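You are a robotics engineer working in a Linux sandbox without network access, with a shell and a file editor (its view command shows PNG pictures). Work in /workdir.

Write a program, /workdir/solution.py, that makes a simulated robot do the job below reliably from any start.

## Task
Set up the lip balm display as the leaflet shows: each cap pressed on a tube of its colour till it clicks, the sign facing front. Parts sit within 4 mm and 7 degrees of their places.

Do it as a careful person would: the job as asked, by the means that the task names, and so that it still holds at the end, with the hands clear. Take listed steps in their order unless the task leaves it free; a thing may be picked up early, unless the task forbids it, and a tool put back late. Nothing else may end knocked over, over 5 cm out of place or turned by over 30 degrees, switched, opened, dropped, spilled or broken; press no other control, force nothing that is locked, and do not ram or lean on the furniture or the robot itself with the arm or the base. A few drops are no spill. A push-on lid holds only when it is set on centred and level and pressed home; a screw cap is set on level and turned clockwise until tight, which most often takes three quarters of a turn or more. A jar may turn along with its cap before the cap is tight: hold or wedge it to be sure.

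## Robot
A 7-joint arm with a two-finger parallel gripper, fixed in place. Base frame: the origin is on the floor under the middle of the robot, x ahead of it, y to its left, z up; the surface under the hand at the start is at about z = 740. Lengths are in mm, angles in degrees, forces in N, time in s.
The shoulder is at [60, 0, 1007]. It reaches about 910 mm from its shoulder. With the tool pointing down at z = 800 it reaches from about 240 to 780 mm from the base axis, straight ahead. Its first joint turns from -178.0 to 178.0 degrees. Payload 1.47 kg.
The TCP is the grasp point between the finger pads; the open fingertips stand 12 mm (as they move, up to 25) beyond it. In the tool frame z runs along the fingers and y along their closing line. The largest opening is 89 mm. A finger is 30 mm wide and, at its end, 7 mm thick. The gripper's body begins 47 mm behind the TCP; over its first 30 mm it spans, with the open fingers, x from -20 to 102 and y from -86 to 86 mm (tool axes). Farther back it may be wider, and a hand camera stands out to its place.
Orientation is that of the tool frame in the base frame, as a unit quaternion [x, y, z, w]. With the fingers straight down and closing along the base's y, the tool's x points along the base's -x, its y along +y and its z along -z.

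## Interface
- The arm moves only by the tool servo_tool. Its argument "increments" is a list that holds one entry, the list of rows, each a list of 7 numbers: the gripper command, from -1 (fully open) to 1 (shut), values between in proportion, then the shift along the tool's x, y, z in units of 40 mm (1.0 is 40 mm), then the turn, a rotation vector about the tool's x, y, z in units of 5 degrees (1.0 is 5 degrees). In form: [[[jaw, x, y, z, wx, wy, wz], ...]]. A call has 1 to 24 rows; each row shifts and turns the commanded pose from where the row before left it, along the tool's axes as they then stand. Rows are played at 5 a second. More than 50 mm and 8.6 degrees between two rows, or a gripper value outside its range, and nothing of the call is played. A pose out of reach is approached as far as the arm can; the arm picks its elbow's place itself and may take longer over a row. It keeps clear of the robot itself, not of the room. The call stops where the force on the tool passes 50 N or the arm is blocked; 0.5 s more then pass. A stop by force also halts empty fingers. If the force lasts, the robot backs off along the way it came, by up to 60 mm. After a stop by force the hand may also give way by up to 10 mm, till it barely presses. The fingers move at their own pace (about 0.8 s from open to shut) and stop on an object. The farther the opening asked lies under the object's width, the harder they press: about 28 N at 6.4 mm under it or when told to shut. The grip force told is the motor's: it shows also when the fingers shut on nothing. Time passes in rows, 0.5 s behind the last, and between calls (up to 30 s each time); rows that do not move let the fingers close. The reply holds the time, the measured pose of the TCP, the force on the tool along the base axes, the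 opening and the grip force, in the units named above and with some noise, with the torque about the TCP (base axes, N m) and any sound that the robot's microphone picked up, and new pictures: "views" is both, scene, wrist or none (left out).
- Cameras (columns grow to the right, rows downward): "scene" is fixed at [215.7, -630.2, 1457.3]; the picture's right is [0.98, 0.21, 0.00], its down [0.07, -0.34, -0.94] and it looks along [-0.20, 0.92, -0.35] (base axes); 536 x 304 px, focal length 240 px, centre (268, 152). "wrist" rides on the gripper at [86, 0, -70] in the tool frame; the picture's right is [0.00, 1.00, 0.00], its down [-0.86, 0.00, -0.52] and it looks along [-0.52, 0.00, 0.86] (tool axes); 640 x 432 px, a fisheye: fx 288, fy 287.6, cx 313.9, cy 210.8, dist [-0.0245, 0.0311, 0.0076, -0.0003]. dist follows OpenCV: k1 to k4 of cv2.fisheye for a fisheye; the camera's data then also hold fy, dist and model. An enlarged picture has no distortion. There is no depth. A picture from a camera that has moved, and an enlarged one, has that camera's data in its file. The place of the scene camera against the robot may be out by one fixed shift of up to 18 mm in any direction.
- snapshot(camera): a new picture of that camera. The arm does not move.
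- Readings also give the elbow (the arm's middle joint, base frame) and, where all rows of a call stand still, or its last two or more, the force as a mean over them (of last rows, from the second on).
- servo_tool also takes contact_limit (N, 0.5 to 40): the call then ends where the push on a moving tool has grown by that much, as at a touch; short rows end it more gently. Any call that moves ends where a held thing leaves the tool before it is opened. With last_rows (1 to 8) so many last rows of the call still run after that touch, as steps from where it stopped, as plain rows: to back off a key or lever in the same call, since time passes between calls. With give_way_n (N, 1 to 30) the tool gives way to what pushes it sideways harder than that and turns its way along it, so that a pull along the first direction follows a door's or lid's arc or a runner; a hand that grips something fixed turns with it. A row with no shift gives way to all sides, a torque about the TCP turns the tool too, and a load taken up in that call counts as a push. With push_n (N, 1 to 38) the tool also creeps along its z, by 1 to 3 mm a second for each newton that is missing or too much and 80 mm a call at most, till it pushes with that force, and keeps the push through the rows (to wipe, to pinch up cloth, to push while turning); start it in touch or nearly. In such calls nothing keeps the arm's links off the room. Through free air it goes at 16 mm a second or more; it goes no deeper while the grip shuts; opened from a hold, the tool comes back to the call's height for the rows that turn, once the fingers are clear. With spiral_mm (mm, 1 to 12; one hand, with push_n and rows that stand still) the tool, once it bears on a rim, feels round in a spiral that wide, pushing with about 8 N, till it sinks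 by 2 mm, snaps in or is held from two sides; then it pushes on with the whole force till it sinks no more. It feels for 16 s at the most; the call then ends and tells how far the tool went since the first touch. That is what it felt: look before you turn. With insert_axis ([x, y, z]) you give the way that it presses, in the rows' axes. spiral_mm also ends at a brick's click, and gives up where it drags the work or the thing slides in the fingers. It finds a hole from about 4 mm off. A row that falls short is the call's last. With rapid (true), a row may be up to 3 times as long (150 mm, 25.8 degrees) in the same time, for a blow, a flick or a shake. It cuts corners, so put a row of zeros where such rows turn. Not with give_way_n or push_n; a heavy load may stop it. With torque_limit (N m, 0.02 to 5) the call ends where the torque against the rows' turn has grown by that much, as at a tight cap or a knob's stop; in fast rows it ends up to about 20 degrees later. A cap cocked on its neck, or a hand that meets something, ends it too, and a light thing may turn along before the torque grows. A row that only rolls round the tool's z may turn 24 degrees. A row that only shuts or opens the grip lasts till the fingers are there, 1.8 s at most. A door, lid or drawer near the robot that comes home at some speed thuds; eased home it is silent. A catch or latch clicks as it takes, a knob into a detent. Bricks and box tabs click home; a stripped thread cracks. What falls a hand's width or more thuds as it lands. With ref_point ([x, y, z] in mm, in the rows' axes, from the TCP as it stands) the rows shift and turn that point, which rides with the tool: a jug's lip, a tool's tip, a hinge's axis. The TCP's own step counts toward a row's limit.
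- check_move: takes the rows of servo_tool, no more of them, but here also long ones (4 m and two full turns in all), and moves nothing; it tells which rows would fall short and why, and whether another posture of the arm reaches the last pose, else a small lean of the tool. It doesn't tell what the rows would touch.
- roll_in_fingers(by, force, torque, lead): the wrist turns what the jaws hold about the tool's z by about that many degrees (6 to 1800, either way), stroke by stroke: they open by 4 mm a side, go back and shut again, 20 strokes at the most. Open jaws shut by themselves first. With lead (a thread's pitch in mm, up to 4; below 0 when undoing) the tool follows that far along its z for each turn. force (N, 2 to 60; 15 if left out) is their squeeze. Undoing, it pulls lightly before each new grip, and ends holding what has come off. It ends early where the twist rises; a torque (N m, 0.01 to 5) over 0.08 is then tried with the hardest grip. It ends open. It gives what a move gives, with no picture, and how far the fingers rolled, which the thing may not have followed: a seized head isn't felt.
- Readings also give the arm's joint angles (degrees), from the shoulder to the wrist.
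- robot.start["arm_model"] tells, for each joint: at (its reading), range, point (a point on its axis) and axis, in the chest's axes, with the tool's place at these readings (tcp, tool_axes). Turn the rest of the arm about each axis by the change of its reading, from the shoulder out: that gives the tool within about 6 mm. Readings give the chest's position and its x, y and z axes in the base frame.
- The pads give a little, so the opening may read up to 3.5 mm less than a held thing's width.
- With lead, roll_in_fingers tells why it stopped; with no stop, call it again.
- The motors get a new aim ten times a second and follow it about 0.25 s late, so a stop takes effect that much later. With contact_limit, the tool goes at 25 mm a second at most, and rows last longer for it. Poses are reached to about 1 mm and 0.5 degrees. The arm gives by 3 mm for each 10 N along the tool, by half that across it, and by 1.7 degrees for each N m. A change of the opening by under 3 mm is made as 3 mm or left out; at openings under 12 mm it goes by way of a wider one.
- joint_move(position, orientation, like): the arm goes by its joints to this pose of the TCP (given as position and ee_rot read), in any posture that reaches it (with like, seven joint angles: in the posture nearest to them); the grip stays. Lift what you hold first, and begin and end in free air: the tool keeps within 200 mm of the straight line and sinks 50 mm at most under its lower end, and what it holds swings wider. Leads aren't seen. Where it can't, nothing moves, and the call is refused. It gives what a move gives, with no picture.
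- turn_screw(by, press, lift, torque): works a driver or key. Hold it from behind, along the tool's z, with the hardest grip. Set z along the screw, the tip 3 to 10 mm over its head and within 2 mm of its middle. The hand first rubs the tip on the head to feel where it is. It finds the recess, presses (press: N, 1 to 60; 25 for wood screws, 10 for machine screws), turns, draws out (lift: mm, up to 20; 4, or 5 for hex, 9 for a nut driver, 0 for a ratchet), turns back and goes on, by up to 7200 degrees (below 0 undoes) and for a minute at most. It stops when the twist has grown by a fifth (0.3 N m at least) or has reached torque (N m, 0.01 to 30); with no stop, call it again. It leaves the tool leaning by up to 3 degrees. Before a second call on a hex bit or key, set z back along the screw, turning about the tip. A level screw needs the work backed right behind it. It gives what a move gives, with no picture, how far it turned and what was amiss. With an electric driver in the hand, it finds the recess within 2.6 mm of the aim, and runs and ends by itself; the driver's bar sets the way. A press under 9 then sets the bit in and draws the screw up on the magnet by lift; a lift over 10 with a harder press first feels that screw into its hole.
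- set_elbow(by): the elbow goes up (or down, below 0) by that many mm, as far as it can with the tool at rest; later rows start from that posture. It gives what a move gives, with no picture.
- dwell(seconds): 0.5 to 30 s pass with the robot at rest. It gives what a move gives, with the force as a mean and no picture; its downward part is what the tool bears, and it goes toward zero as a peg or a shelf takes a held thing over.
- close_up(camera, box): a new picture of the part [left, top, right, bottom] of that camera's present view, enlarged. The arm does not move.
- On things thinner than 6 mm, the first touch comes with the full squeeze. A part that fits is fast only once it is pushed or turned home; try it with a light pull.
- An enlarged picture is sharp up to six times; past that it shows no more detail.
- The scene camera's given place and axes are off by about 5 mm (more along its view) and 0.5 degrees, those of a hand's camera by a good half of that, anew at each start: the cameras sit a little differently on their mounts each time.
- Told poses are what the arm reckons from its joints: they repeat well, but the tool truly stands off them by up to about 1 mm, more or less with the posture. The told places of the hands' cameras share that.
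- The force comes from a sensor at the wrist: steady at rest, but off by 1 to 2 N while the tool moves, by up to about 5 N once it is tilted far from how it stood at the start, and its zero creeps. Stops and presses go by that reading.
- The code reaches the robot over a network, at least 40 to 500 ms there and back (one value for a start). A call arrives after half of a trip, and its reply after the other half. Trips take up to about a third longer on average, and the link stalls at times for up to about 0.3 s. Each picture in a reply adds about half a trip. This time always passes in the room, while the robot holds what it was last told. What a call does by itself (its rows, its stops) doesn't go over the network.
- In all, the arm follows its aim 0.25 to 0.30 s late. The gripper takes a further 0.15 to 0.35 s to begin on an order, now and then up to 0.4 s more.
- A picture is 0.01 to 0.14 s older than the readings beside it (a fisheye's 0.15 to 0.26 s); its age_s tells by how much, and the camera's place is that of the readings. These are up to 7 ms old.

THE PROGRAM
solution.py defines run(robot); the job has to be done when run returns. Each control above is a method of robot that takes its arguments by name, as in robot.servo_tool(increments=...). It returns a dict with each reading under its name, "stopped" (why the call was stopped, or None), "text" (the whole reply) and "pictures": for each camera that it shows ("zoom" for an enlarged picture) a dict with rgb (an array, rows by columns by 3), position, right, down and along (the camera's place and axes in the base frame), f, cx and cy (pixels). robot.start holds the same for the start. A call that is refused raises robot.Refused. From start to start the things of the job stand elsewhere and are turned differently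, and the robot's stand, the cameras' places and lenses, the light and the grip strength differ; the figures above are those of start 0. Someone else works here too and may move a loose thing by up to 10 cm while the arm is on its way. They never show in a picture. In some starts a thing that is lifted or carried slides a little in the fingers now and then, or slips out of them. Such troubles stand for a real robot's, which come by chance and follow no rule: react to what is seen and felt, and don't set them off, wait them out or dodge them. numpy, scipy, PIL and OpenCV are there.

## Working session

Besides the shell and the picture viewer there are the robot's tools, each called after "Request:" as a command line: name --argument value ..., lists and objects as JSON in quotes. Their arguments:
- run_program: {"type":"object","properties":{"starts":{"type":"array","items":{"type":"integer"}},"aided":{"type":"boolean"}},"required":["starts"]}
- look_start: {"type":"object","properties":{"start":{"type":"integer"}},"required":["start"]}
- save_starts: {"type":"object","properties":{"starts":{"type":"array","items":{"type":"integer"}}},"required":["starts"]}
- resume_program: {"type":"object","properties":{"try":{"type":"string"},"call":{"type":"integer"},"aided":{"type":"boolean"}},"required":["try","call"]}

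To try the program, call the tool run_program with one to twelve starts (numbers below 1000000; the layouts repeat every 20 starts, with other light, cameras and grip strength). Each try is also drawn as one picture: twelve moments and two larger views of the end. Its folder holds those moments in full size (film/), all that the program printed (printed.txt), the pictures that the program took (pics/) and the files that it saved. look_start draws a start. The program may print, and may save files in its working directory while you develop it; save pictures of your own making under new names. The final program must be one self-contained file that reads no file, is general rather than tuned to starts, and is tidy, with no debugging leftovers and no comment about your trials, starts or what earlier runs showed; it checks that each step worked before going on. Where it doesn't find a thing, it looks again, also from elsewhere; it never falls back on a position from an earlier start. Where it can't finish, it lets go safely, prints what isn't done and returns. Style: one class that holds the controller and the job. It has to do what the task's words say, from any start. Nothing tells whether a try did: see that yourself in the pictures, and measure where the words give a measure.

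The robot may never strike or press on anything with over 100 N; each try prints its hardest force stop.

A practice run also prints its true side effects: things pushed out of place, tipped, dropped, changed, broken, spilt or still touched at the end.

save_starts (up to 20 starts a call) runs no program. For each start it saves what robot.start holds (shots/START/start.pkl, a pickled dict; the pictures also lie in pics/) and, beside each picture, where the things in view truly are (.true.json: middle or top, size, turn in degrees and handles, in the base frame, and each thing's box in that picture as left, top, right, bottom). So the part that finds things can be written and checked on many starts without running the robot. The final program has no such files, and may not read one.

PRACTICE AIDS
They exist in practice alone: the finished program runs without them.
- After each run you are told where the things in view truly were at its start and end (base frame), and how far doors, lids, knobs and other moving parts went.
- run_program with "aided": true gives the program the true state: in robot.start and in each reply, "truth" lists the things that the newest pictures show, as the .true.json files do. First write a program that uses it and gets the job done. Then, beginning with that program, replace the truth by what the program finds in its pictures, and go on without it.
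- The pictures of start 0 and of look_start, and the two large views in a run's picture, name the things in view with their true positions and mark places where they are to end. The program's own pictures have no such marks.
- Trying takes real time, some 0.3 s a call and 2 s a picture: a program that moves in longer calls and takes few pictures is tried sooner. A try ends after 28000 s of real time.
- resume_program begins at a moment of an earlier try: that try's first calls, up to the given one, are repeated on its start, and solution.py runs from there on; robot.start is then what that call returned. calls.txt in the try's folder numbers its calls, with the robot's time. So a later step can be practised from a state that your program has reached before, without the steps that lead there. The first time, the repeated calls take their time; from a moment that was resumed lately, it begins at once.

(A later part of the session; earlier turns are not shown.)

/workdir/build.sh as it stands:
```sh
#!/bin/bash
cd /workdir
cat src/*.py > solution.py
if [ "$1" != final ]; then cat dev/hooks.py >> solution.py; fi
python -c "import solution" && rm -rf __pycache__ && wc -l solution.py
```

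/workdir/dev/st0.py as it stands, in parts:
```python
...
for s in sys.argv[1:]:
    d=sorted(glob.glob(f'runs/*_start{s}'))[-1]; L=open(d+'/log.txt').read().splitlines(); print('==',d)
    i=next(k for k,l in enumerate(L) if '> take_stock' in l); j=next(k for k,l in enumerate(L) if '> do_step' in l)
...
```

Request:
run_program --starts '[120,121,122,123,124,125,126,127,128]'

```text
start 120: the program ran to its end; ended at 628 s after 375 calls; force stops 0; side effects: none; picture: runs/050_start120/film.png
truly, at the start (base frame, mm): display stand middle [365.0, 326.0, 766.0], turned -143.0 degrees; mint lip balm middle [205.0, 370.0, 776.0], turned -90.0 degrees; rose lip balm middle [140.0, 349.0, 776.0], turned -65.0 degrees; honey lip balm middle [190.0, 436.0, 776.0], turned -40.0 degrees; mint lip balm middle [180.0, 326.0, 776.0], turned -15.0 degrees; rose lip balm middle [230.0, 413.0, 776.0], turned 10.0 degrees; honey lip balm middle [165.0, 392.0, 776.0], turned 35.0 degrees; sign post middle [543.0, 265.0, 806.0], turned -42.0 degrees; sign post middle [588.0, 225.0, 806.0], turned -132.0 degrees; display sign middle [590.0, 272.0, 781.0], turned -42.0 degrees; balm cap middle [385.0, 122.0, 757.0], turned 131.0 degrees; balm cap middle [490.0, 154.0, 757.0], turned 131.0 degrees; balm cap middle [452.0, 121.0, 757.0], turned 131.0 degrees; balm cap middle [460.0, 188.0, 757.0], turned 131.0 degrees; balm cap middle [420.0, 170.0, 757.0], turned -45.0 degrees; balm cap middle [400.0, 91.0, 757.0], turned 29.0 degrees
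truly, at the end (base frame, mm): display stand middle [365.0, 326.0, 766.0], turned -143.0 degrees; mint lip balm middle [374.0, 389.0, 781.0], turned -37.0 degrees; rose lip balm middle [366.0, 325.0, 803.0], turned -95.0 degrees; honey lip balm middle [301.0, 335.0, 781.0], turned 16.0 degrees; mint lip balm middle [402.0, 352.0, 803.0], turned -117.0 degrees; rose lip balm middle [338.0, 362.0, 781.0], turned 16.0 degrees; honey lip balm middle [330.0, 298.0, 803.0], turned -67.0 degrees; sign post middle [449.0, 327.0, 824.0], turned -143.0 degrees; sign post middle [340.0, 245.0, 825.0], turned 37.0 degrees; display sign middle [395.0, 287.0, 875.0], turned -143.0 degrees; balm cap middle [402.0, 352.0, 830.0], turned -129.0 degrees; balm cap middle [338.0, 362.0, 808.0], turned -95.0 degrees; balm cap middle [301.0, 335.0, 808.0], turned -114.0 degrees; balm cap middle [374.0, 389.0, 808.0], turned -69.0 degrees; balm cap middle [366.0, 325.0, 830.0], turned 57.0 degrees; balm cap middle [330.0, 298.0, 830.0], turned 36.0 degrees
The display is set up.

start 121: the program ran to its end; ended at 657 s after 369 calls; force stops 0; side effects: none; picture: runs/050_start121/film.png
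truly, at the start (base frame, mm): display stand middle [489.0, -182.0, 766.0], turned 66.0 degrees; mint lip balm middle [523.0, 14.0, 776.0], turned -173.0 degrees; rose lip balm middle [495.0, 76.0, 776.0], turned -148.0 degrees; honey lip balm middle [587.0, 37.0, 776.0], turned -123.0 degrees; mint lip balm middle [477.0, 33.0, 776.0], turned -98.0 degrees; rose lip balm middle [570.0, -6.0, 776.0], turned -73.0 degrees; honey lip balm middle [541.0, 56.0, 776.0], turned -48.0 degrees; sign post middle [514.0, -381.0, 806.0], turned -76.0 degrees; sign post middle [528.0, -440.0, 806.0], turned -166.0 degrees; display sign middle [556.0, -402.0, 781.0], turned -76.0 degrees; balm cap middle [323.0, -354.0, 757.0], turned 81.0 degrees; balm cap middle [430.0, -410.0, 757.0], turned 62.0 degrees; balm cap middle [366.0, -407.0, 757.0], turned 81.0 degrees; balm cap middle [422.0, -370.0, 757.0], turned 81.0 degrees; balm cap middle [373.0, -362.0, 757.0], turned 81.0 degrees; balm cap middle [316.0, -400.0, 757.0], turned 81.0 degrees
truly, at the end (base frame, mm): display stand middle [490.0, -182.0, 766.0], turned 66.0 degrees; mint lip balm middle [513.0, -241.0, 781.0], turned 163.0 degrees; rose lip balm middle [488.0, -181.0, 803.0], turned 112.0 degrees; honey lip balm middle [549.0, -159.0, 781.0], turned -147.0 degrees; mint lip balm middle [470.0, -222.0, 803.0], turned -153.0 degrees; honey lip balm middle [506.0, -140.0, 803.0], turned -91.0 degrees; sign post middle [416.0, -224.0, 824.0], turned 66.0 degrees; sign post middle [471.0, -99.0, 824.0], turned -114.0 degrees; display sign middle [444.0, -161.0, 875.0], turned 66.0 degrees; balm cap middle [470.0, -222.0, 830.0], turned 113.0 degrees; balm cap middle [531.0, -200.0, 809.0], turned 115.0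 degrees; balm cap middle [549.0, -159.0, 808.0], turned 111.0 degrees; balm cap middle [513.0, -241.0, 808.0], turned 142.0 degrees; balm cap middle [488.0, -181.0, 830.0], turned 179.0 degrees; balm cap middle [506.0, -140.0, 830.0], turned 123.0 degrees; pouring block middle [532.0, 35.0, 750.0], turned -113.0 degrees
sign: the sign is not in its place
The display is set up.

start 122: the program ran to its end; ended at 736 s after 424 calls; force stops 0; side effects: none; picture: runs/050_start122/film.png
truly, at the start (base frame, mm): display stand middle [520.0, 234.0, 766.0], turned -46.0 degrees; mint lip balm middle [348.0, 297.0, 776.0], turned -131.0 degrees; rose lip balm middle [286.0, 324.0, 776.0], turned -106.0 degrees; honey lip balm middle [381.0, 357.0, 776.0], turned -81.0 degrees; mint lip balm middle [301.0, 281.0, 776.0], turned -56.0 degrees; rose lip balm middle [396.0, 313.0, 776.0], turned -31.0 degrees; honey lip balm middle [333.0, 341.0, 776.0], turned -6.0 degrees; sign post middle [701.0, 168.0, 806.0], turned -60.0 degrees; sign post middle [731.0, 116.0, 806.0], turned -150.0 degrees; display sign middle [748.0, 160.0, 781.0], turned -60.0 degrees; balm cap middle [511.0, 76.0, 748.0], turned 102.0 degrees; balm cap middle [658.0, 34.0, 757.0], turned 118.0 degrees; balm cap middle [614.0, 10.0, 757.0], turned 118.0 degrees; balm cap middle [637.0, 74.0, 757.0], turned 118.0 degrees; balm cap middle [593.0, 50.0, 757.0], turned 118.0 degrees; balm cap middle [570.0, -14.0, 757.0], turned 118.0 degrees
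truly, at the end (base frame, mm): display stand middle [520.0, 234.0, 766.0], turned -46.0 degrees; mint lip balm middle [457.0, 235.0, 781.0], turned -135.0 degrees; rose lip balm middle [522.0, 235.0, 803.0], turned -170.0 degrees; honey lip balm middle [520.0, 171.0, 781.0], turned -81.0 degrees; mint lip balm middle [490.0, 267.0, 803.0], turned -135.0 degrees; rose lip balm middle [488.0, 203.0, 781.0], turned -62.0 degrees; honey lip balm middle [553.0, 203.0, 803.0], turned -127.0 degrees; sign post middle [508.0, 317.0, 824.0], turned -46.0 degrees; sign post middle [603.0, 220.0, 824.0], turned 134.0 degrees; display sign middle [556.0, 269.0, 875.0], turned -46.0 degrees; balm cap middle [490.0, 267.0, 830.0], turned 82.0 degrees; balm cap middle [488.0, 203.0, 808.0], turned 165.0 degrees; balm cap middle [520.0, 171.0, 808.0], turned 156.0 degrees; balm cap middle [457.0, 235.0, 808.0], turned -159.0 degrees; balm cap middle [522.0, 235.0, 830.0], turned 80.0 degrees; balm cap middle [553.0, 203.0, 830.0], turned 90.0 degrees
The display is set up.

start 123: the program ran to its end; ended at 744 s after 391 calls; force stops 0; side effects: none; picture: runs/050_start123/film.png
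truly, at the start (base frame, mm): display stand middle [481.0, 425.0, 766.0], turned -28.0 degrees; mint lip balm middle [279.0, 496.0, 776.0], turned -83.0 degrees; rose lip balm middle [217.0, 468.0, 776.0], turned -58.0 degrees; honey lip balm middle [257.0, 560.0, 776.0], turned -33.0 degrees; mint lip balm middle [260.0, 450.0, 776.0], turned -8.0 degrees; rose lip balm middle [299.0, 541.0, 776.0], turned 17.0 degrees; honey lip balm middle [237.0, 514.0, 776.0], turned 42.0 degrees; sign post middle [664.0, 341.0, 806.0], turned -59.0 degrees; sign post middle [695.0, 290.0, 806.0], turned -149.0 degrees; display sign middle [711.0, 334.0, 781.0], turned -59.0 degrees; balm cap middle [462.0, 203.0, 757.0], turned 133.0 degrees; balm cap middle [566.0, 238.0, 757.0], turned 133.0 degrees; balm cap middle [530.0, 203.0, 757.0], turned 133.0 degrees; balm cap middle [513.0, 271.0, 757.0], turned 45.0 degrees; balm cap middle [498.0, 237.0, 757.0], turned 133.0 degrees; balm cap middle [493.0, 169.0, 757.0], turned 133.0 degrees
truly, at the end (base frame, mm): display stand middle [481.0, 425.0, 766.0], turned -28.0 degrees; mint lip balm middle [420.0, 407.0, 781.0], turned -82.0 degrees; rose lip balm middle [482.0, 427.0, 803.0], turned -137.0 degrees; honey lip balm middle [499.0, 364.0, 781.0], turned -39.0 degrees; mint lip balm middle [442.0, 448.0, 803.0], turned 54.0 degrees; rose lip balm middle [459.0, 386.0, 781.0], turned 78.0 degrees; honey lip balm middle [521.0, 405.0, 803.0], turned -117.0 degrees; sign post middle [444.0, 501.0, 824.0], turned -28.0 degrees; sign post middle [565.0, 437.0, 824.0], turned 152.0 degrees; display sign middle [505.0, 469.0, 875.0], turned -28.0 degrees; balm cap middle [442.0, 448.0, 830.0], turned 172.0 degrees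; balm cap middle [459.0, 386.0, 808.0], turned 170.0 degrees; balm cap middle [499.0, 364.0, 808.0], turned 174.0 degrees; balm cap middle [420.0, 407.0, 808.0], turned 162.0 degrees; balm cap middle [482.0, 427.0, 830.0], turned 66.0 degrees; balm cap middle [521.0, 405.0, 830.0], turned 101.0 degrees
The display is set up.

start 124: the program ran to its end; ended at 1277 s after 726 calls; force stops 0; side effects: none; picture: runs/050_start124/film.png
truly, at the start (base frame, mm): display stand middle [459.0, 263.0, 766.0], turned 52.0 degrees; mint lip balm middle [354.0, 425.0, 776.0], turned -99.0 degrees; rose lip balm middle [286.0, 415.0, 776.0], turned -74.0 degrees; honey lip balm middle [349.0, 493.0, 776.0], turned -49.0 degrees; mint lip balm middle [322.0, 386.0, 776.0], turned -24.0 degrees; rose lip balm middle [385.0, 464.0, 776.0], turned 1.0 degrees; honey lip balm middle [318.0, 454.0, 776.0], turned 26.0 degrees; sign post middle [669.0, 212.0, 806.0], turned -56.0 degrees; sign post middle [702.0, 163.0, 806.0], turned -146.0 degrees; display sign middle [716.0, 208.0, 781.0], turned -56.0 degrees; balm cap middle [492.0, 58.0, 757.0], turned 148.0 degrees; balm cap middle [584.0, 119.0, 757.0], turned 148.0 degrees; balm cap middle [557.0, 76.0, 757.0], turned 148.0 degrees; balm cap middle [536.0, 158.0, 757.0], turned 115.0 degrees; balm cap middle [509.0, 123.0, 757.0], turned 138.0 degrees; balm cap middle [531.0, 34.0, 757.0], turned 148.0 degrees
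truly, at the end (base frame, mm): display stand middle [459.0, 263.0, 766.0], turned 52.0 degrees; mint lip balm middle [467.0, 200.0, 781.0], turned 163.0 degrees; rose lip balm middle [457.0, 265.0, 803.0], turned -94.0 degrees; honey lip balm middle [522.0, 271.0, 781.0], turned -140.0 degrees; mint lip balm middle [429.0, 229.0, 803.0], turned 41.0 degrees; rose lip balm middle [494.0, 236.0, 781.0], turned -144.0 degrees; honey lip balm middle [485.0, 300.0, 803.0], turned 93.0 degrees; sign post middle [378.0, 240.0, 824.0], turned 52.0 degrees; sign post middle [460.0, 348.0, 825.0], turned -128.0 degrees; display sign middle [443.0, 288.0, 824.0], turned 52.0 degrees; balm cap middle [429.0, 229.0, 830.0], turned 176.0 degrees; balm cap middle [494.0, 236.0, 808.0], turned 78.0 degrees; balm cap middle [522.0, 271.0, 808.0], turned 106.0 degrees; balm cap middle [467.0, 200.0, 808.0], turned 114.0 degrees; balm cap middle [457.0, 265.0, 830.0], turned -137.0 degrees; balm cap middle [485.0, 300.0, 830.0], turned 174.0 degrees
sign: the sign is not in its place
sign: no sign is in sight
sign: no sign is in sight
sign: no sign is in sight
sign: no sign is in sight
sign: no sign is in sight
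sign: no sign is in sight
sign: no sign is in sight
Not done: sign

start 125: the program ran to its end; ended at 640 s after 342 calls; force stops 0; side effects: none; picture: runs/050_start125/film.png
truly, at the start (base frame, mm): display stand middle [474.0, 286.0, 766.0], turned 64.0 degrees; mint lip balm middle [380.0, 439.0, 776.0], turned -120.0 degrees; rose lip balm middle [314.0, 454.0, 776.0], turned -95.0 degrees; honey lip balm middle [400.0, 504.0, 776.0], turned -70.0 degrees; mint lip balm middle [337.0, 414.0, 776.0], turned -45.0 degrees; rose lip balm middle [423.0, 464.0, 776.0], turned -20.0 degrees; honey lip balm middle [357.0, 479.0, 776.0], turned 5.0 degrees; sign post middle [679.0, 248.0, 806.0], turned -44.0 degrees; sign post middle [723.0, 206.0, 806.0], turned -134.0 degrees; display sign middle [726.0, 253.0, 781.0], turned -44.0 degrees; balm cap middle [517.0, 37.0, 757.0], turned 142.0 degrees; pale rail middle [163.0, 537.0, 747.0], turned -40.0 degrees; pouring block middle [369.0, 459.0, 750.0], turned -60.0 degrees; oat soap middle [247.0, 622.0, 753.0], turned -53.0 degrees
truly, at the end (base frame, mm): display stand middle [474.0, 286.0, 766.0], turned 64.0 degrees; mint lip balm middle [495.0, 226.0, 781.0], turned 165.0 degrees; rose lip balm middle [472.0, 287.0, 803.0], turned -106.0 degrees; honey lip balm middle [534.0, 307.0, 781.0], turned -157.0 degrees; mint lip balm middle [452.0, 247.0, 803.0], turned -77.0 degrees; rose lip balm middle [515.0, 266.0, 781.0], turned -136.0 degrees; honey lip balm middle [492.0, 328.0, 803.0], turned -68.0 degrees; sign post middle [399.0, 247.0, 824.0], turned 63.0 degrees; sign post middle [459.0, 369.0, 824.0], turned -117.0 degrees; display sign middle [429.0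, 309.0, 875.0], turned 64.0 degrees; balm cap middle [452.0, 247.0, 830.0], turned 105.0 degrees; balm cap middle [515.0, 266.0, 808.0], turned 83.0 degrees; balm cap middle [534.0, 307.0, 808.0], turned 87.0 degrees; balm cap middle [495.0, 226.0, 808.0], turned 84.0 degrees; balm cap middle [472.0, 287.0, 830.0], turned 49.0 degrees; balm cap middle [492.0, 328.0, 830.0], turned 162.0 degrees
The display is set up.

start 126: the program ran to its end; ended at 656 s after 385 calls; force stops 0; side effects: none; picture: runs/050_start126/film.png
truly, at the start (base frame, mm): display stand middle [354.0, -92.0, 766.0], turned -177.0 degrees; mint lip balm middle [366.0, 87.0, 776.0], turned -142.0 degrees; rose lip balm middle [310.0, 126.0, 776.0], turned -117.0 degrees; honey lip balm middle [410.0, 140.0, 776.0], turned -92.0 degrees; mint lip balm middle [317.0, 80.0, 776.0], turned -67.0 degrees; rose lip balm middle [416.0, 94.0, 776.0], turned -42.0 degrees; honey lip balm middle [360.0, 133.0, 776.0], turned -17.0 degrees; sign post middle [485.0, -270.0, 806.0], turned -87.0 degrees; sign post middle [489.0, -330.0, 806.0], turned -177.0 degrees; display sign middle [523.0, -298.0, 781.0], turned -87.0 degrees; balm cap middle [289.0, -220.0, 757.0], turned 74.0 degrees; balm cap middle [372.0, -292.0, 757.0], turned 74.0 degrees; balm cap middle [324.0, -278.0, 757.0], turned 74.0 degrees; balm cap middle [385.0, -248.0, 757.0], turned 74.0 degrees; balm cap middle [355.0, -223.0, 757.0], turned -73.0 degrees; balm cap middle [276.0, -264.0, 757.0], turned 74.0 degrees
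truly, at the end (base frame, mm): display stand middle [354.0, -92.0, 766.0], turned -177.0 degrees; mint lip balm middle [396.0, -45.0, 781.0], turned 118.0 degrees; rose lip balm middle [354.0, -94.0, 803.0], turned -158.0 degrees; honey lip balm middle [307.0, -50.0, 781.0], turned 158.0 degrees; mint lip balm middle [400.0, -92.0, 803.0], turned -167.0 degrees; honey lip balm middle [310.0, -97.0, 803.0], turned -27.0 degrees; sign post middle [425.0, -138.0, 824.0], turned -177.0 degrees; sign post middle [289.0, -146.0, 824.0], turned 3.0 degrees; display sign middle [357.0, -143.0, 875.0], turned -177.0 degrees; balm cap middle [400.0, -92.0, 830.0], turned 102.0 degrees; balm cap middle [352.0, -47.0, 808.0], turned 26.0 degrees; balm cap middle [307.0, -50.0, 808.0], turned 32.0 degrees; balm cap middle [396.0, -45.0, 808.0], turned 69.0 degrees; balm cap middle [354.0, -94.0, 830.0], turned -34.0 degrees; balm cap middle [310.0, -97.0, 830.0], turned 112.0 degrees; cap board middle [331.0, -256.0, 746.0], turned -106.0 degrees
sign: the sign is not in its place
The display is set up.

start 127: the program ran to its end; ended at 1359 s after 797 calls; force stops 0; side effects: none; picture: runs/050_start127/film.png
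truly, at the start (base frame, mm): display stand middle [437.0, -236.0, 766.0], turned 8.0 degrees; mint lip balm middle [311.0, -90.0, 776.0], turned -161.0 degrees; rose lip balm middle [270.0, -35.0, 776.0], turned -136.0 degrees; honey lip balm middle [369.0, -54.0, 776.0], turned -111.0 degrees; mint lip balm middle [262.0, -80.0, 776.0], turned -86.0 degrees; rose lip balm middle [360.0, -99.0, 776.0], turned -61.0 degrees; honey lip balm middle [319.0, -45.0, 776.0], turned -36.0 degrees; sign post middle [475.0, -411.0, 806.0], turned -87.0 degrees; sign post middle [478.0, -470.0, 806.0], turned -177.0 degrees; display sign middle [513.0, -439.0, 781.0], turned -87.0 degrees; balm cap middle [262.0, -346.0, 757.0], turned 106.0 degrees; balm cap middle [354.0, -405.0, 757.0], turned 94.0 degrees; balm cap middle [304.0, -409.0, 757.0], turned 94.0 degrees; balm cap middle [351.0, -360.0, 757.0], turned 94.0 degrees; balm cap middle [301.0, -363.0, 757.0], turned 94.0 degrees; balm cap middle [254.0, -412.0, 757.0], turned 94.0 degrees
truly, at the end (base frame, mm): display stand middle [438.0, -237.0, 766.0], turned 9.0 degrees; mint lip balm middle [400.0, -288.0, 781.0], turned 136.0 degrees; rose lip balm middle [438.0, -235.0, 803.0], turned -126.0 degrees; honey lip balm middle [489.0, -275.0, 781.0], turned -177.0 degrees; mint lip balm middle [394.0, -242.0, 803.0], turned -21.0 degrees; rose lip balm middle [445.0, -282.0, 781.0], turned -70.0 degrees; honey lip balm middle [482.0, -228.0, 803.0], turned 49.0 degrees; sign post middle [363.0, -198.0, 824.0], turned 9.0 degrees; sign post middle [498.0, -177.0, 824.0], turned -171.0 degrees; display sign middle [547.0, -424.0, 753.0], turned -87.0 degrees; balm cap middle [394.0, -242.0, 830.0], turned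 -179.0 degrees; balm cap middle [445.0, -282.0, 809.0], turned 60.0 degrees; balm cap middle [489.0, -275.0, 808.0], turned 74.0 degrees; balm cap middle [400.0, -288.0, 808.0], turned 54.0 degrees; balm cap middle [438.0, -235.0, 830.0], turned 146.0 degrees; balm cap middle [482.0, -228.0, 830.0], turned 151.0 degrees
rose tube of the front row: a move fell short (stopped in row 5: the held thing left the tool; the commanded pose is now the measured one)
sign: a move fell short (stopped in row 5: the held thing left the tool; the commanded pose is now the measured one)
sign: the sign is not where it was
sign: the sign is not where it was
sign: no sign is in sight
sign: the sign is not where it was
sign: no sign is in sight
sign: the sign is not where it was
sign: the sign is not where it was
Not done: sign

start 128: the program ran to its end; ended at 615 s after 343 calls; force stops 0; side effects: none; picture: runs/050_start128/film.png
truly, at the start (base frame, mm): display stand middle [420.0, 242.0, 766.0], turned -108.0 degrees; mint lip balm middle [307.0, 390.0, 776.0], turned -79.0 degrees; rose lip balm middle [247.0, 358.0, 776.0], turned -54.0 degrees; honey lip balm middle [279.0, 452.0, 776.0], turned -29.0 degrees; mint lip balm middle [290.0, 343.0, 776.0], turned -4.0 degrees; rose lip balm middle [323.0, 438.0, 776.0], turned 21.0 degrees; honey lip balm middle [263.0, 405.0, 776.0], turned 46.0 degrees; sign post middle [620.0, 205.0, 806.0], turned -46.0 degrees; sign post middle [661.0, 162.0, 806.0], turned -136.0 degrees; display sign middle [667.0, 209.0, 781.0], turned -46.0 degrees; balm cap middle [477.0, 82.0, 757.0], turned 138.0 degrees; balm cap middle [578.0, 126.0, 757.0], turned 138.0 degrees; balm cap middle [544.0, 89.0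, 757.0], turned 138.0 degrees; balm cap middle [544.0, 157.0, 757.0], turned 138.0 degrees; balm cap middle [510.0, 120.0, 757.0], turned 138.0 degrees; balm cap middle [511.0, 52.0, 757.0], turned 138.0 degrees
truly, at the end (base frame, mm): display stand middle [420.0, 242.0, 766.0], turned -108.0 degrees; mint lip balm middle [391.0, 298.0, 781.0], turned -159.0 degrees; rose lip balm middle [422.0, 241.0, 803.0], turned -54.0 degrees; honey lip balm middle [364.0, 213.0, 781.0], turned -111.0 degrees; mint lip balm middle [436.0, 285.0, 803.0], turned 59.0 degrees; rose lip balm middle [377.0, 255.0, 781.0], turned -12.0 degrees; honey lip balm middle [408.0, 199.0, 803.0], turned 124.0 degrees; sign post middle [488.0, 292.0, 825.0], turned -108.0 degrees; sign post middle [447.0, 162.0, 824.0], turned 72.0 degrees; display sign middle [468.0, 227.0, 875.0], turned -107.0 degrees; balm cap middle [436.0, 285.0, 830.0], turned 163.0 degrees; balm cap middle [377.0, 255.0, 808.0], turned 170.0 degrees; balm cap middle [364.0, 213.0, 808.0], turned 114.0 degrees; balm cap middle [391.0, 298.0, 808.0], turned 173.0 degrees; balm cap middle [422.0, 241.0, 830.0], turned -173.0 degrees; balm cap middle [408.0, 199.0, 830.0], turned -174.0 degrees
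The display is set up.
```

```bash
cd /workdir && for s in 121 124 126 127; do echo == $s; ls runs/050_start$s/pics | grep png | wc -l; done; awk '{print $1,$2,$4}' runs/050_start124/calls.txt | sed -n 325,372p | tr '\n' ';'; echo; ls runs/050_start124/pics | grep png | sed -n 85,112p | tr '\n' ' '; cat runs/050_start124/pics/$(ls runs/050_start124/pics | grep zoom.json | head -1)
```

```text
== 121
92
== 124
357
== 126
110
== 127
363
325 700.4 servo_tool;326 701.8 servo_tool;327 706.3 servo_tool;328 708.3 servo_tool;329 710.7 servo_tool;330 711.2 close_up;331 717.2 servo_tool;332 717.7 close_up;333 721.2 servo_tool;334 723.2 servo_tool;335 723.7 close_up;336 725.5 servo_tool;337 728.1 servo_tool;338 730.5 servo_tool;339 732.7 servo_tool;340 734.2 servo_tool;341 740.0 servo_tool;342 740.5 close_up;343 742.7 servo_tool;344 748.0 servo_tool;345 750.2 servo_tool;346 752.2 servo_tool;347 752.7 close_up;348 754.6 servo_tool;349 755.8 servo_tool;350 758.0 servo_tool;351 759.5 joint_move;352 761.7 servo_tool;353 762.1 snapshot;354 767.3 servo_tool;355 767.7 close_up;356 772.0 servo_tool;357 772.4 snapshot;358 775.7 close_up;359 777.2 close_up;360 777.9 close_up;361 780.2 servo_tool;362 780.6 snapshot;363 781.3 close_up;364 782.9 close_up;365 783.6 close_up;366 784.3 close_up;367 787.7 servo_tool;368 788.2 snapshot;369 788.9 close_up;370 790.0 close_up;371 790.7 close_up;372 793.9 servo_tool;
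378_zoom.png 380_zoom.png 383_zoom.png 391_zoom.png 396_zoom.png 402_wrist.png 404_zoom.png 406_wrist.png 407_zoom.png 409_zoom.png 410_zoom.png 412_wrist.png 413_zoom.png 414_zoom.png 415_zoom.png 416_zoom.png 418_wrist.png 419_zoom.png 420_zoom.png 421_zoom.png 423_wrist.png 424_zoom.png 425_zoom.png 426_zoom.png 427_zoom.png 428_zoom.png 430_wrist.png 431_zoom.png {"position": [337.9, 327.3, 990.3], "right": [0.448, 0.894, -0.0005], "down": [0.766, -0.3835, 0.5157], "along": [0.4609, -0.2314, -0.8568], "f": 699.1, "cx": 318.1, "cy": 319.2, "age_s": 0.215}
```

```bash
cd /workdir && python - <<'E'
import cv2,numpy as np
ims=[cv2.imread(f'runs/050_start{s}/film.png')[600:1000] for s in (124,127)]
cv2.imwrite('dev/out.png',np.vstack(ims))
E
```

```text
(no output)
```

View /workdir/dev/out.png

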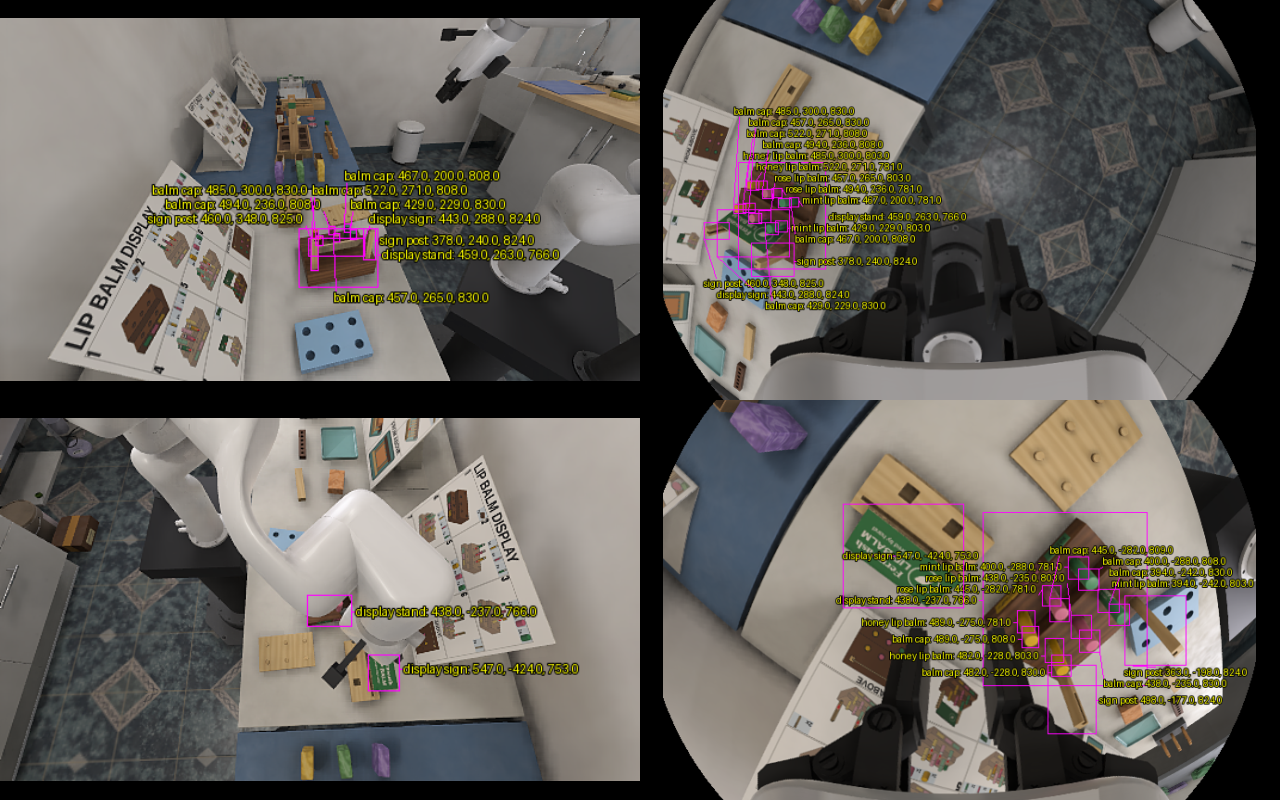

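```bash
cd /workdir && cat > dev/pp.py <<'E'
import sys,glob,cv2,numpy as np,json
size=int(sys.argv[1]); ims=[]
for a in sys.argv[2:]:
    s,ns=a.split(':'); d=sorted(glob.glob(f'runs/*_start{s}'))[-1] if '_' not in s else 'runs/'+s
    for n in ns.split(','):
        f=glob.glob(f'{d}/pics/{int(n):03d}_*.png')[0]; im=cv2.imread(f)
        k=size/max(im.shape[:2]); im=cv2.resize(im,None,fx=k,fy=k,interpolation=cv2.INTER_AREA)
        im=cv2.copyMakeBorder(im,0,size-im.shape[0],0,size-im.shape[1],0)
        cv2.putText(im,f'{s}:{n}',(4,20),0,0.6,(0,255,255),2); ims.append(im)
k=min(len(ims),max(1,1600//size))
while len(ims)%k: ims.append(ims[0]*0)
cv2.imwrite('dev/out.png',np.vstack([np.hstack(ims[i:i+k]) for i in range(0,len(ims),k)]))
E
for s in 121 126; do ls runs/050_start$s/pics | grep png | tail -9 | tr '\n' ' '; echo; done; python dev/pp.py 500 124:383,391,396
```

```text
367_zoom.png 379_zoom.png 382_zoom.png 385_zoom.png 393_zoom.png 399_zoom.png 405_wrist.png 408_zoom.png 409_zoom.png 
383_zoom.png 395_zoom.png 397_zoom.png 400_zoom.png 408_zoom.png 414_zoom.png 420_wrist.png 422_zoom.png 423_zoom.png 
```

View /workdir/dev/out.png

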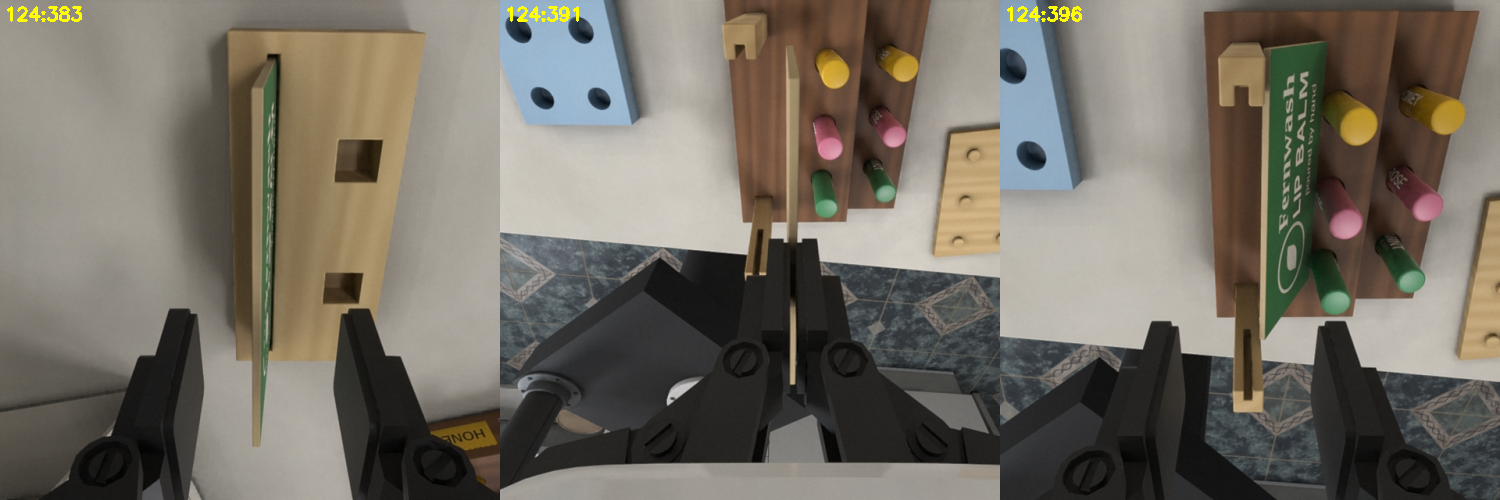

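```bash
cd /workdir && tail -22 runs/050_start125/calls.txt | tr '\n' ';'; echo; python dev/pp.py 400 121:393,399,405,409 126:408,414,420,423; ./build.sh
```

```text
321 596.5 s close_up;322 602.3 s servo_tool;323 603.5 s servo_tool;324 603.6 s close_up;325 607.5 s servo_tool;326 609.2 s servo_tool;327 609.4 s close_up;328 610.9 s servo_tool;329 613.4 s servo_tool;330 615.3 s servo_tool;331 617.2 s servo_tool;332 618.5 s servo_tool;333 624.0 s servo_tool;334 624.2 s close_up;335 626.2 s servo_tool;336 631.8 s servo_tool;337 633.3 s servo_tool;338 635.6 s servo_tool;339 637.5 s servo_tool;340 637.7 s close_up;341 638.8 s servo_tool;342 640.1 s servo_tool;
1657 solution.py
```

View /workdir/dev/out.png

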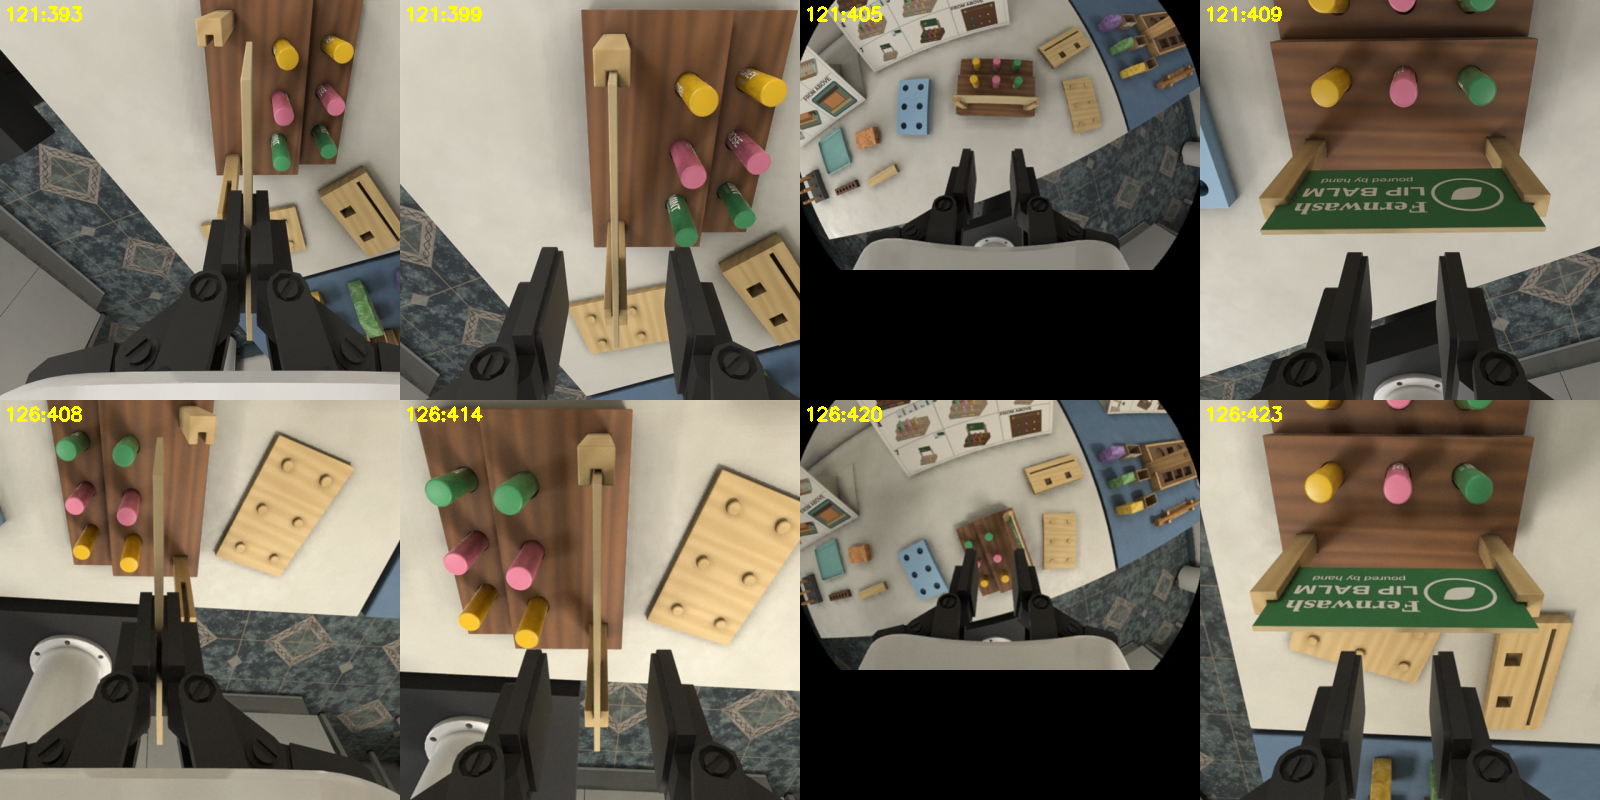

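Request:
run_program --starts '[124,126]' --aided true

```text
start 124: the program ran to its end; ended at 905 s after 421 calls; force stops 0; side effects: none; picture: runs/051_start124/film.png
truly, at the start (base frame, mm): display stand middle [459.0, 263.0, 766.0], turned 52.0 degrees; mint lip balm middle [354.0, 425.0, 776.0], turned -99.0 degrees; rose lip balm middle [286.0, 415.0, 776.0], turned -74.0 degrees; honey lip balm middle [349.0, 493.0, 776.0], turned -49.0 degrees; mint lip balm middle [322.0, 386.0, 776.0], turned -24.0 degrees; rose lip balm middle [385.0, 464.0, 776.0], turned 1.0 degrees; honey lip balm middle [318.0, 454.0, 776.0], turned 26.0 degrees; sign post middle [669.0, 212.0, 806.0], turned -56.0 degrees; sign post middle [702.0, 163.0, 806.0], turned -146.0 degrees; display sign middle [716.0, 208.0, 781.0], turned -56.0 degrees; balm cap middle [492.0, 58.0, 757.0], turned 148.0 degrees; balm cap middle [584.0, 119.0, 757.0], turned 148.0 degrees; balm cap middle [557.0, 76.0, 757.0], turned 148.0 degrees; balm cap middle [536.0, 158.0, 757.0], turned 115.0 degrees; balm cap middle [509.0, 123.0, 757.0], turned 138.0 degrees; balm cap middle [531.0, 34.0, 757.0], turned 148.0 degrees
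truly, at the end (base frame, mm): display stand middle [459.0, 263.0, 766.0], turned 52.0 degrees; mint lip balm middle [466.0, 200.0, 781.0], turned -20.0 degrees; rose lip balm middle [457.0, 265.0, 803.0], turned -93.0 degrees; honey lip balm middle [522.0, 271.0, 781.0], turned -49.0 degrees; mint lip balm middle [430.0, 229.0, 803.0], turned 8.0 degrees; rose lip balm middle [494.0, 235.0, 781.0], turned -145.0 degrees; honey lip balm middle [485.0, 300.0, 803.0], turned -49.0 degrees; sign post middle [377.0, 240.0, 824.0], turned 52.0 degrees; sign post middle [461.0, 348.0, 824.0], turned -128.0 degrees; display sign middle [420.0, 295.0, 875.0], turned 52.0 degrees; balm cap middle [430.0, 229.0, 830.0], turned 177.0 degrees; balm cap middle [494.0, 235.0, 808.0], turned 83.0 degrees; balm cap middle [522.0, 271.0, 808.0], turned 105.0 degrees; balm cap middle [466.0, 200.0, 808.0], turned -124.0 degrees; balm cap middle [457.0, 265.0, 830.0], turned -148.0 degrees; balm cap middle [485.0, 300.0, 830.0], turned 168.0 degrees
honey tube of the front row: a move fell short (stopped in row 6: the held thing left the tool; the commanded pose is now the measured one)
The display is set up.

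start 126: the program ran to its end; ended at 607 s after 381 calls; force stops 0; side effects: none; picture: runs/051_start126/film.png
truly, at the start (base frame, mm): display stand middle [354.0, -92.0, 766.0], turned -177.0 degrees; mint lip balm middle [366.0, 87.0, 776.0], turned -142.0 degrees; rose lip balm middle [310.0, 126.0, 776.0], turned -117.0 degrees; honey lip balm middle [410.0, 140.0, 776.0], turned -92.0 degrees; mint lip balm middle [317.0, 80.0, 776.0], turned -67.0 degrees; rose lip balm middle [416.0, 94.0, 776.0], turned -42.0 degrees; honey lip balm middle [360.0, 133.0, 776.0], turned -17.0 degrees; sign post middle [485.0, -270.0, 806.0], turned -87.0 degrees; sign post middle [489.0, -330.0, 806.0], turned -177.0 degrees; display sign middle [523.0, -298.0, 781.0], turned -87.0 degrees; balm cap middle [289.0, -220.0, 757.0], turned 74.0 degrees; balm cap middle [372.0, -292.0, 757.0], turned 74.0 degrees; balm cap middle [324.0, -278.0, 757.0], turned 74.0 degrees; balm cap middle [385.0, -248.0, 757.0], turned 74.0 degrees; balm cap middle [355.0, -223.0, 757.0], turned -73.0 degrees; balm cap middle [276.0, -264.0, 757.0], turned 74.0 degrees
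truly, at the end (base frame, mm): display stand middle [354.0, -92.0, 766.0], turned -177.0 degrees; mint lip balm middle [396.0, -45.0, 781.0], turned -65.0 degrees; rose lip balm middle [354.0, -94.0, 803.0], turned -158.0 degrees; honey lip balm middle [307.0, -50.0, 781.0], turned 163.0 degrees; mint lip balm middle [399.0, -92.0, 803.0], turned -172.0 degrees; rose lip balm middle [352.0, -47.0, 781.0], turned 157.0 degrees; honey lip balm middle [310.0, -97.0, 803.0], turned -119.0 degrees; sign post middle [425.0, -138.0, 824.0], turned -177.0 degrees; sign post middle [289.0, -146.0, 825.0], turned 3.0 degrees; display sign middle [356.0, -143.0, 875.0], turned -177.0 degrees; balm cap middle [399.0, -92.0, 830.0], turned 101.0 degrees; balm cap middle [352.0, -47.0, 808.0], turned 50.0 degrees; balm cap middle [307.0, -50.0, 808.0], turned 28.0 degrees; balm cap middle [396.0, -45.0, 808.0], turned 68.0 degrees; balm cap middle [354.0, -94.0, 830.0], turned -48.0 degrees; balm cap middle [310.0, -97.0, 830.0], turned 115.0 degrees
The display is set up.
```

```bash
cd /workdir && cat > solution.py <<'E'
def run(robot):
    print(robot.start["text"][:900])
    print([t for t in robot.start.get("truth", []) if "display sign" in t["name"]])
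    o = robot.snapshot(camera="wrist")
    print(o["gripper_width"], [t for t in o.get("truth", []) if "display sign" in t["name"]])
E
```

```text
(no output)
```

Request:
resume_program --try "050_start124" --call 343 --aided true

```text
start 124: the program crashed; ended at 744 s after 1 calls; force stops 0; side effects: balm sign is still touched; picture: runs/052_start124/film.png
truly, at the start (base frame, mm): display stand middle [459.0, 263.0, 766.0], turned 52.0 degrees; mint lip balm middle [354.0, 425.0, 776.0], turned -99.0 degrees; rose lip balm middle [286.0, 415.0, 776.0], turned -74.0 degrees; honey lip balm middle [349.0, 493.0, 776.0], turned -49.0 degrees; mint lip balm middle [322.0, 386.0, 776.0], turned -24.0 degrees; rose lip balm middle [385.0, 464.0, 776.0], turned 1.0 degrees; honey lip balm middle [318.0, 454.0, 776.0], turned 26.0 degrees; sign post middle [669.0, 212.0, 806.0], turned -56.0 degrees; sign post middle [702.0, 163.0, 806.0], turned -146.0 degrees; display sign middle [716.0, 208.0, 781.0], turned -56.0 degrees; balm cap middle [492.0, 58.0, 757.0], turned 148.0 degrees; balm cap middle [584.0, 119.0, 757.0], turned 148.0 degrees; balm cap middle [557.0, 76.0, 757.0], turned 148.0 degrees; balm cap middle [536.0, 158.0, 757.0], turned 115.0 degrees; balm cap middle [509.0, 123.0, 757.0], turned 138.0 degrees; balm cap middle [531.0, 34.0, 757.0], turned 148.0 degrees
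truly, at the end (base frame, mm): display stand middle [459.0, 263.0, 766.0], turned 52.0 degrees; mint lip balm middle [467.0, 200.0, 781.0], turned 163.0 degrees; rose lip balm middle [457.0, 265.0, 803.0], turned -98.0 degrees; honey lip balm middle [522.0, 271.0, 781.0], turned -140.0 degrees; mint lip balm middle [430.0, 229.0, 803.0], turned 41.0 degrees; rose lip balm middle [494.0, 236.0, 781.0], turned -144.0 degrees; honey lip balm middle [485.0, 301.0, 803.0], turned 93.0 degrees; sign post middle [377.0, 241.0, 825.0], turned 52.0 degrees; sign post middle [460.0, 348.0, 825.0], turned -128.0 degrees; display sign middle [421.0, 292.0, 919.0], turned 52.0 degrees; balm cap middle [430.0, 229.0, 830.0], turned 176.0 degrees; balm cap middle [494.0, 236.0, 808.0], turned 78.0 degrees; balm cap middle [522.0, 271.0, 808.0], turned 106.0 degrees; balm cap middle [467.0, 200.0, 808.0], turned 114.0 degrees; balm cap middle [457.0, 265.0, 830.0], turned -140.0 degrees; balm cap middle [485.0, 301.0, 830.0], turned 174.0 degrees
time_s: 742.7
position: [417.6, 293.7, 975.8]
ee_rot: [0.9, 0.436, 0.005, -0.002]
wrist_force: [1.1, -1.1, -0.1]
moment: [0.05, 0.09, 0.03]
gripper_width: 3.3
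grip_force: 24.7
joint angles: [37.4, -2.0, 1.9, 117.9, 0.2, 63.5, -12.4]
elbow: [92.8, 26.9, 1302.0]
joints allow a turn about the tool's z of: [180.0, -160.0]
chest position: [0.1, 0.1, 1007.1]
chest axes: [[1.0, 0.0, 0.0], [0.0, 1.0, 0.0], [0.0, 0.0, 1.0]]
[{'name': 'display sign', 'centre': [421.0, 292.0, 919.0], 'size': [132.0, 3.0, 70.0], 'yaw': 52.0, 'tilt': 6, 'foot_top_z': [883.0, 954.0]}]
Traceback (most recent call last):
  File "solution.py", line 5, in run
    print(o["gripper_width"], [t for t in o.get("truth", []) if "display sign" in t["name"]])
          ~^^^^^^^^^^^^^^^^^
KeyError: 'gripper_width'
```

Request:
resume_program --try "050_start124" --call 344 --aided true

```text
start 124: the program crashed; ended at 749 s after 1 calls; force stops 0; side effects: none; picture: runs/053_start124/film.png
truly, at the start (base frame, mm): display stand middle [459.0, 263.0, 766.0], turned 52.0 degrees; mint lip balm middle [354.0, 425.0, 776.0], turned -99.0 degrees; rose lip balm middle [286.0, 415.0, 776.0], turned -74.0 degrees; honey lip balm middle [349.0, 493.0, 776.0], turned -49.0 degrees; mint lip balm middle [322.0, 386.0, 776.0], turned -24.0 degrees; rose lip balm middle [385.0, 464.0, 776.0], turned 1.0 degrees; honey lip balm middle [318.0, 454.0, 776.0], turned 26.0 degrees; sign post middle [669.0, 212.0, 806.0], turned -56.0 degrees; sign post middle [702.0, 163.0, 806.0], turned -146.0 degrees; display sign middle [716.0, 208.0, 781.0], turned -56.0 degrees; balm cap middle [492.0, 58.0, 757.0], turned 148.0 degrees; balm cap middle [584.0, 119.0, 757.0], turned 148.0 degrees; balm cap middle [557.0, 76.0, 757.0], turned 148.0 degrees; balm cap middle [536.0, 158.0, 757.0], turned 115.0 degrees; balm cap middle [509.0, 123.0, 757.0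], turned 138.0 degrees; balm cap middle [531.0, 34.0, 757.0], turned 148.0 degrees
truly, at the end (base frame, mm): display stand middle [459.0, 263.0, 766.0], turned 52.0 degrees; mint lip balm middle [467.0, 200.0, 781.0], turned 163.0 degrees; rose lip balm middle [457.0, 265.0, 803.0], turned -94.0 degrees; honey lip balm middle [522.0, 271.0, 781.0], turned -140.0 degrees; mint lip balm middle [429.0, 229.0, 803.0], turned 41.0 degrees; rose lip balm middle [494.0, 236.0, 781.0], turned -144.0 degrees; honey lip balm middle [485.0, 300.0, 803.0], turned 93.0 degrees; sign post middle [378.0, 240.0, 824.0], turned 52.0 degrees; sign post middle [460.0, 348.0, 825.0], turned -128.0 degrees; display sign middle [443.0, 288.0, 824.0], turned 52.0 degrees; balm cap middle [429.0, 229.0, 830.0], turned 176.0 degrees; balm cap middle [494.0, 236.0, 808.0], turned 78.0 degrees; balm cap middle [522.0, 271.0, 808.0], turned 106.0 degrees; balm cap middle [467.0, 200.0, 808.0], turned 114.0 degrees; balm cap middle [457.0, 265.0, 830.0], turned -137.0 degrees; balm cap middle [485.0, 300.0, 830.0], turned 174.0 degrees
time_s: 748.0
position: [418.2, 293.7, 933.1]
ee_rot: [0.9, 0.435, 0.004, -0.003]
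wrist_force: [1.1, -0.2, -0.2]
moment: [0.03, 0.18, 0.02]
gripper_width: 0.0
grip_force: 21.1
joint angles: [37.1, 0.5, 2.1, 122.3, 0.3, 56.6, -12.5]
elbow: [102.8, 34.9, 1300.0]
joints allow a turn about the tool's z of: [180.0, -160.0]
chest position: [0.1, 0.1, 1007.1]
chest axes: [[1.0, 0.0, 0.0], [0.0, 1.0, 0.0], [0.0, 0.0, 1.0]]
stopped in row 23: the held thing left the tool; the commanded pose is now the measured one
[{'name': 'display sign', 'centre': [443.0, 288.0, 824.0], 'size': [132.0, 3.0, 70.0], 'yaw': 52.0, 'tilt': 26, 'foot_top_z': [792.0, 856.0]}]
Traceback (most recent call last):
  File "solution.py", line 5, in run
    print(o["gripper_width"], [t for t in o.get("truth", []) if "display sign" in t["name"]])
          ~^^^^^^^^^^^^^^^^^
KeyError: 'gripper_width'
```

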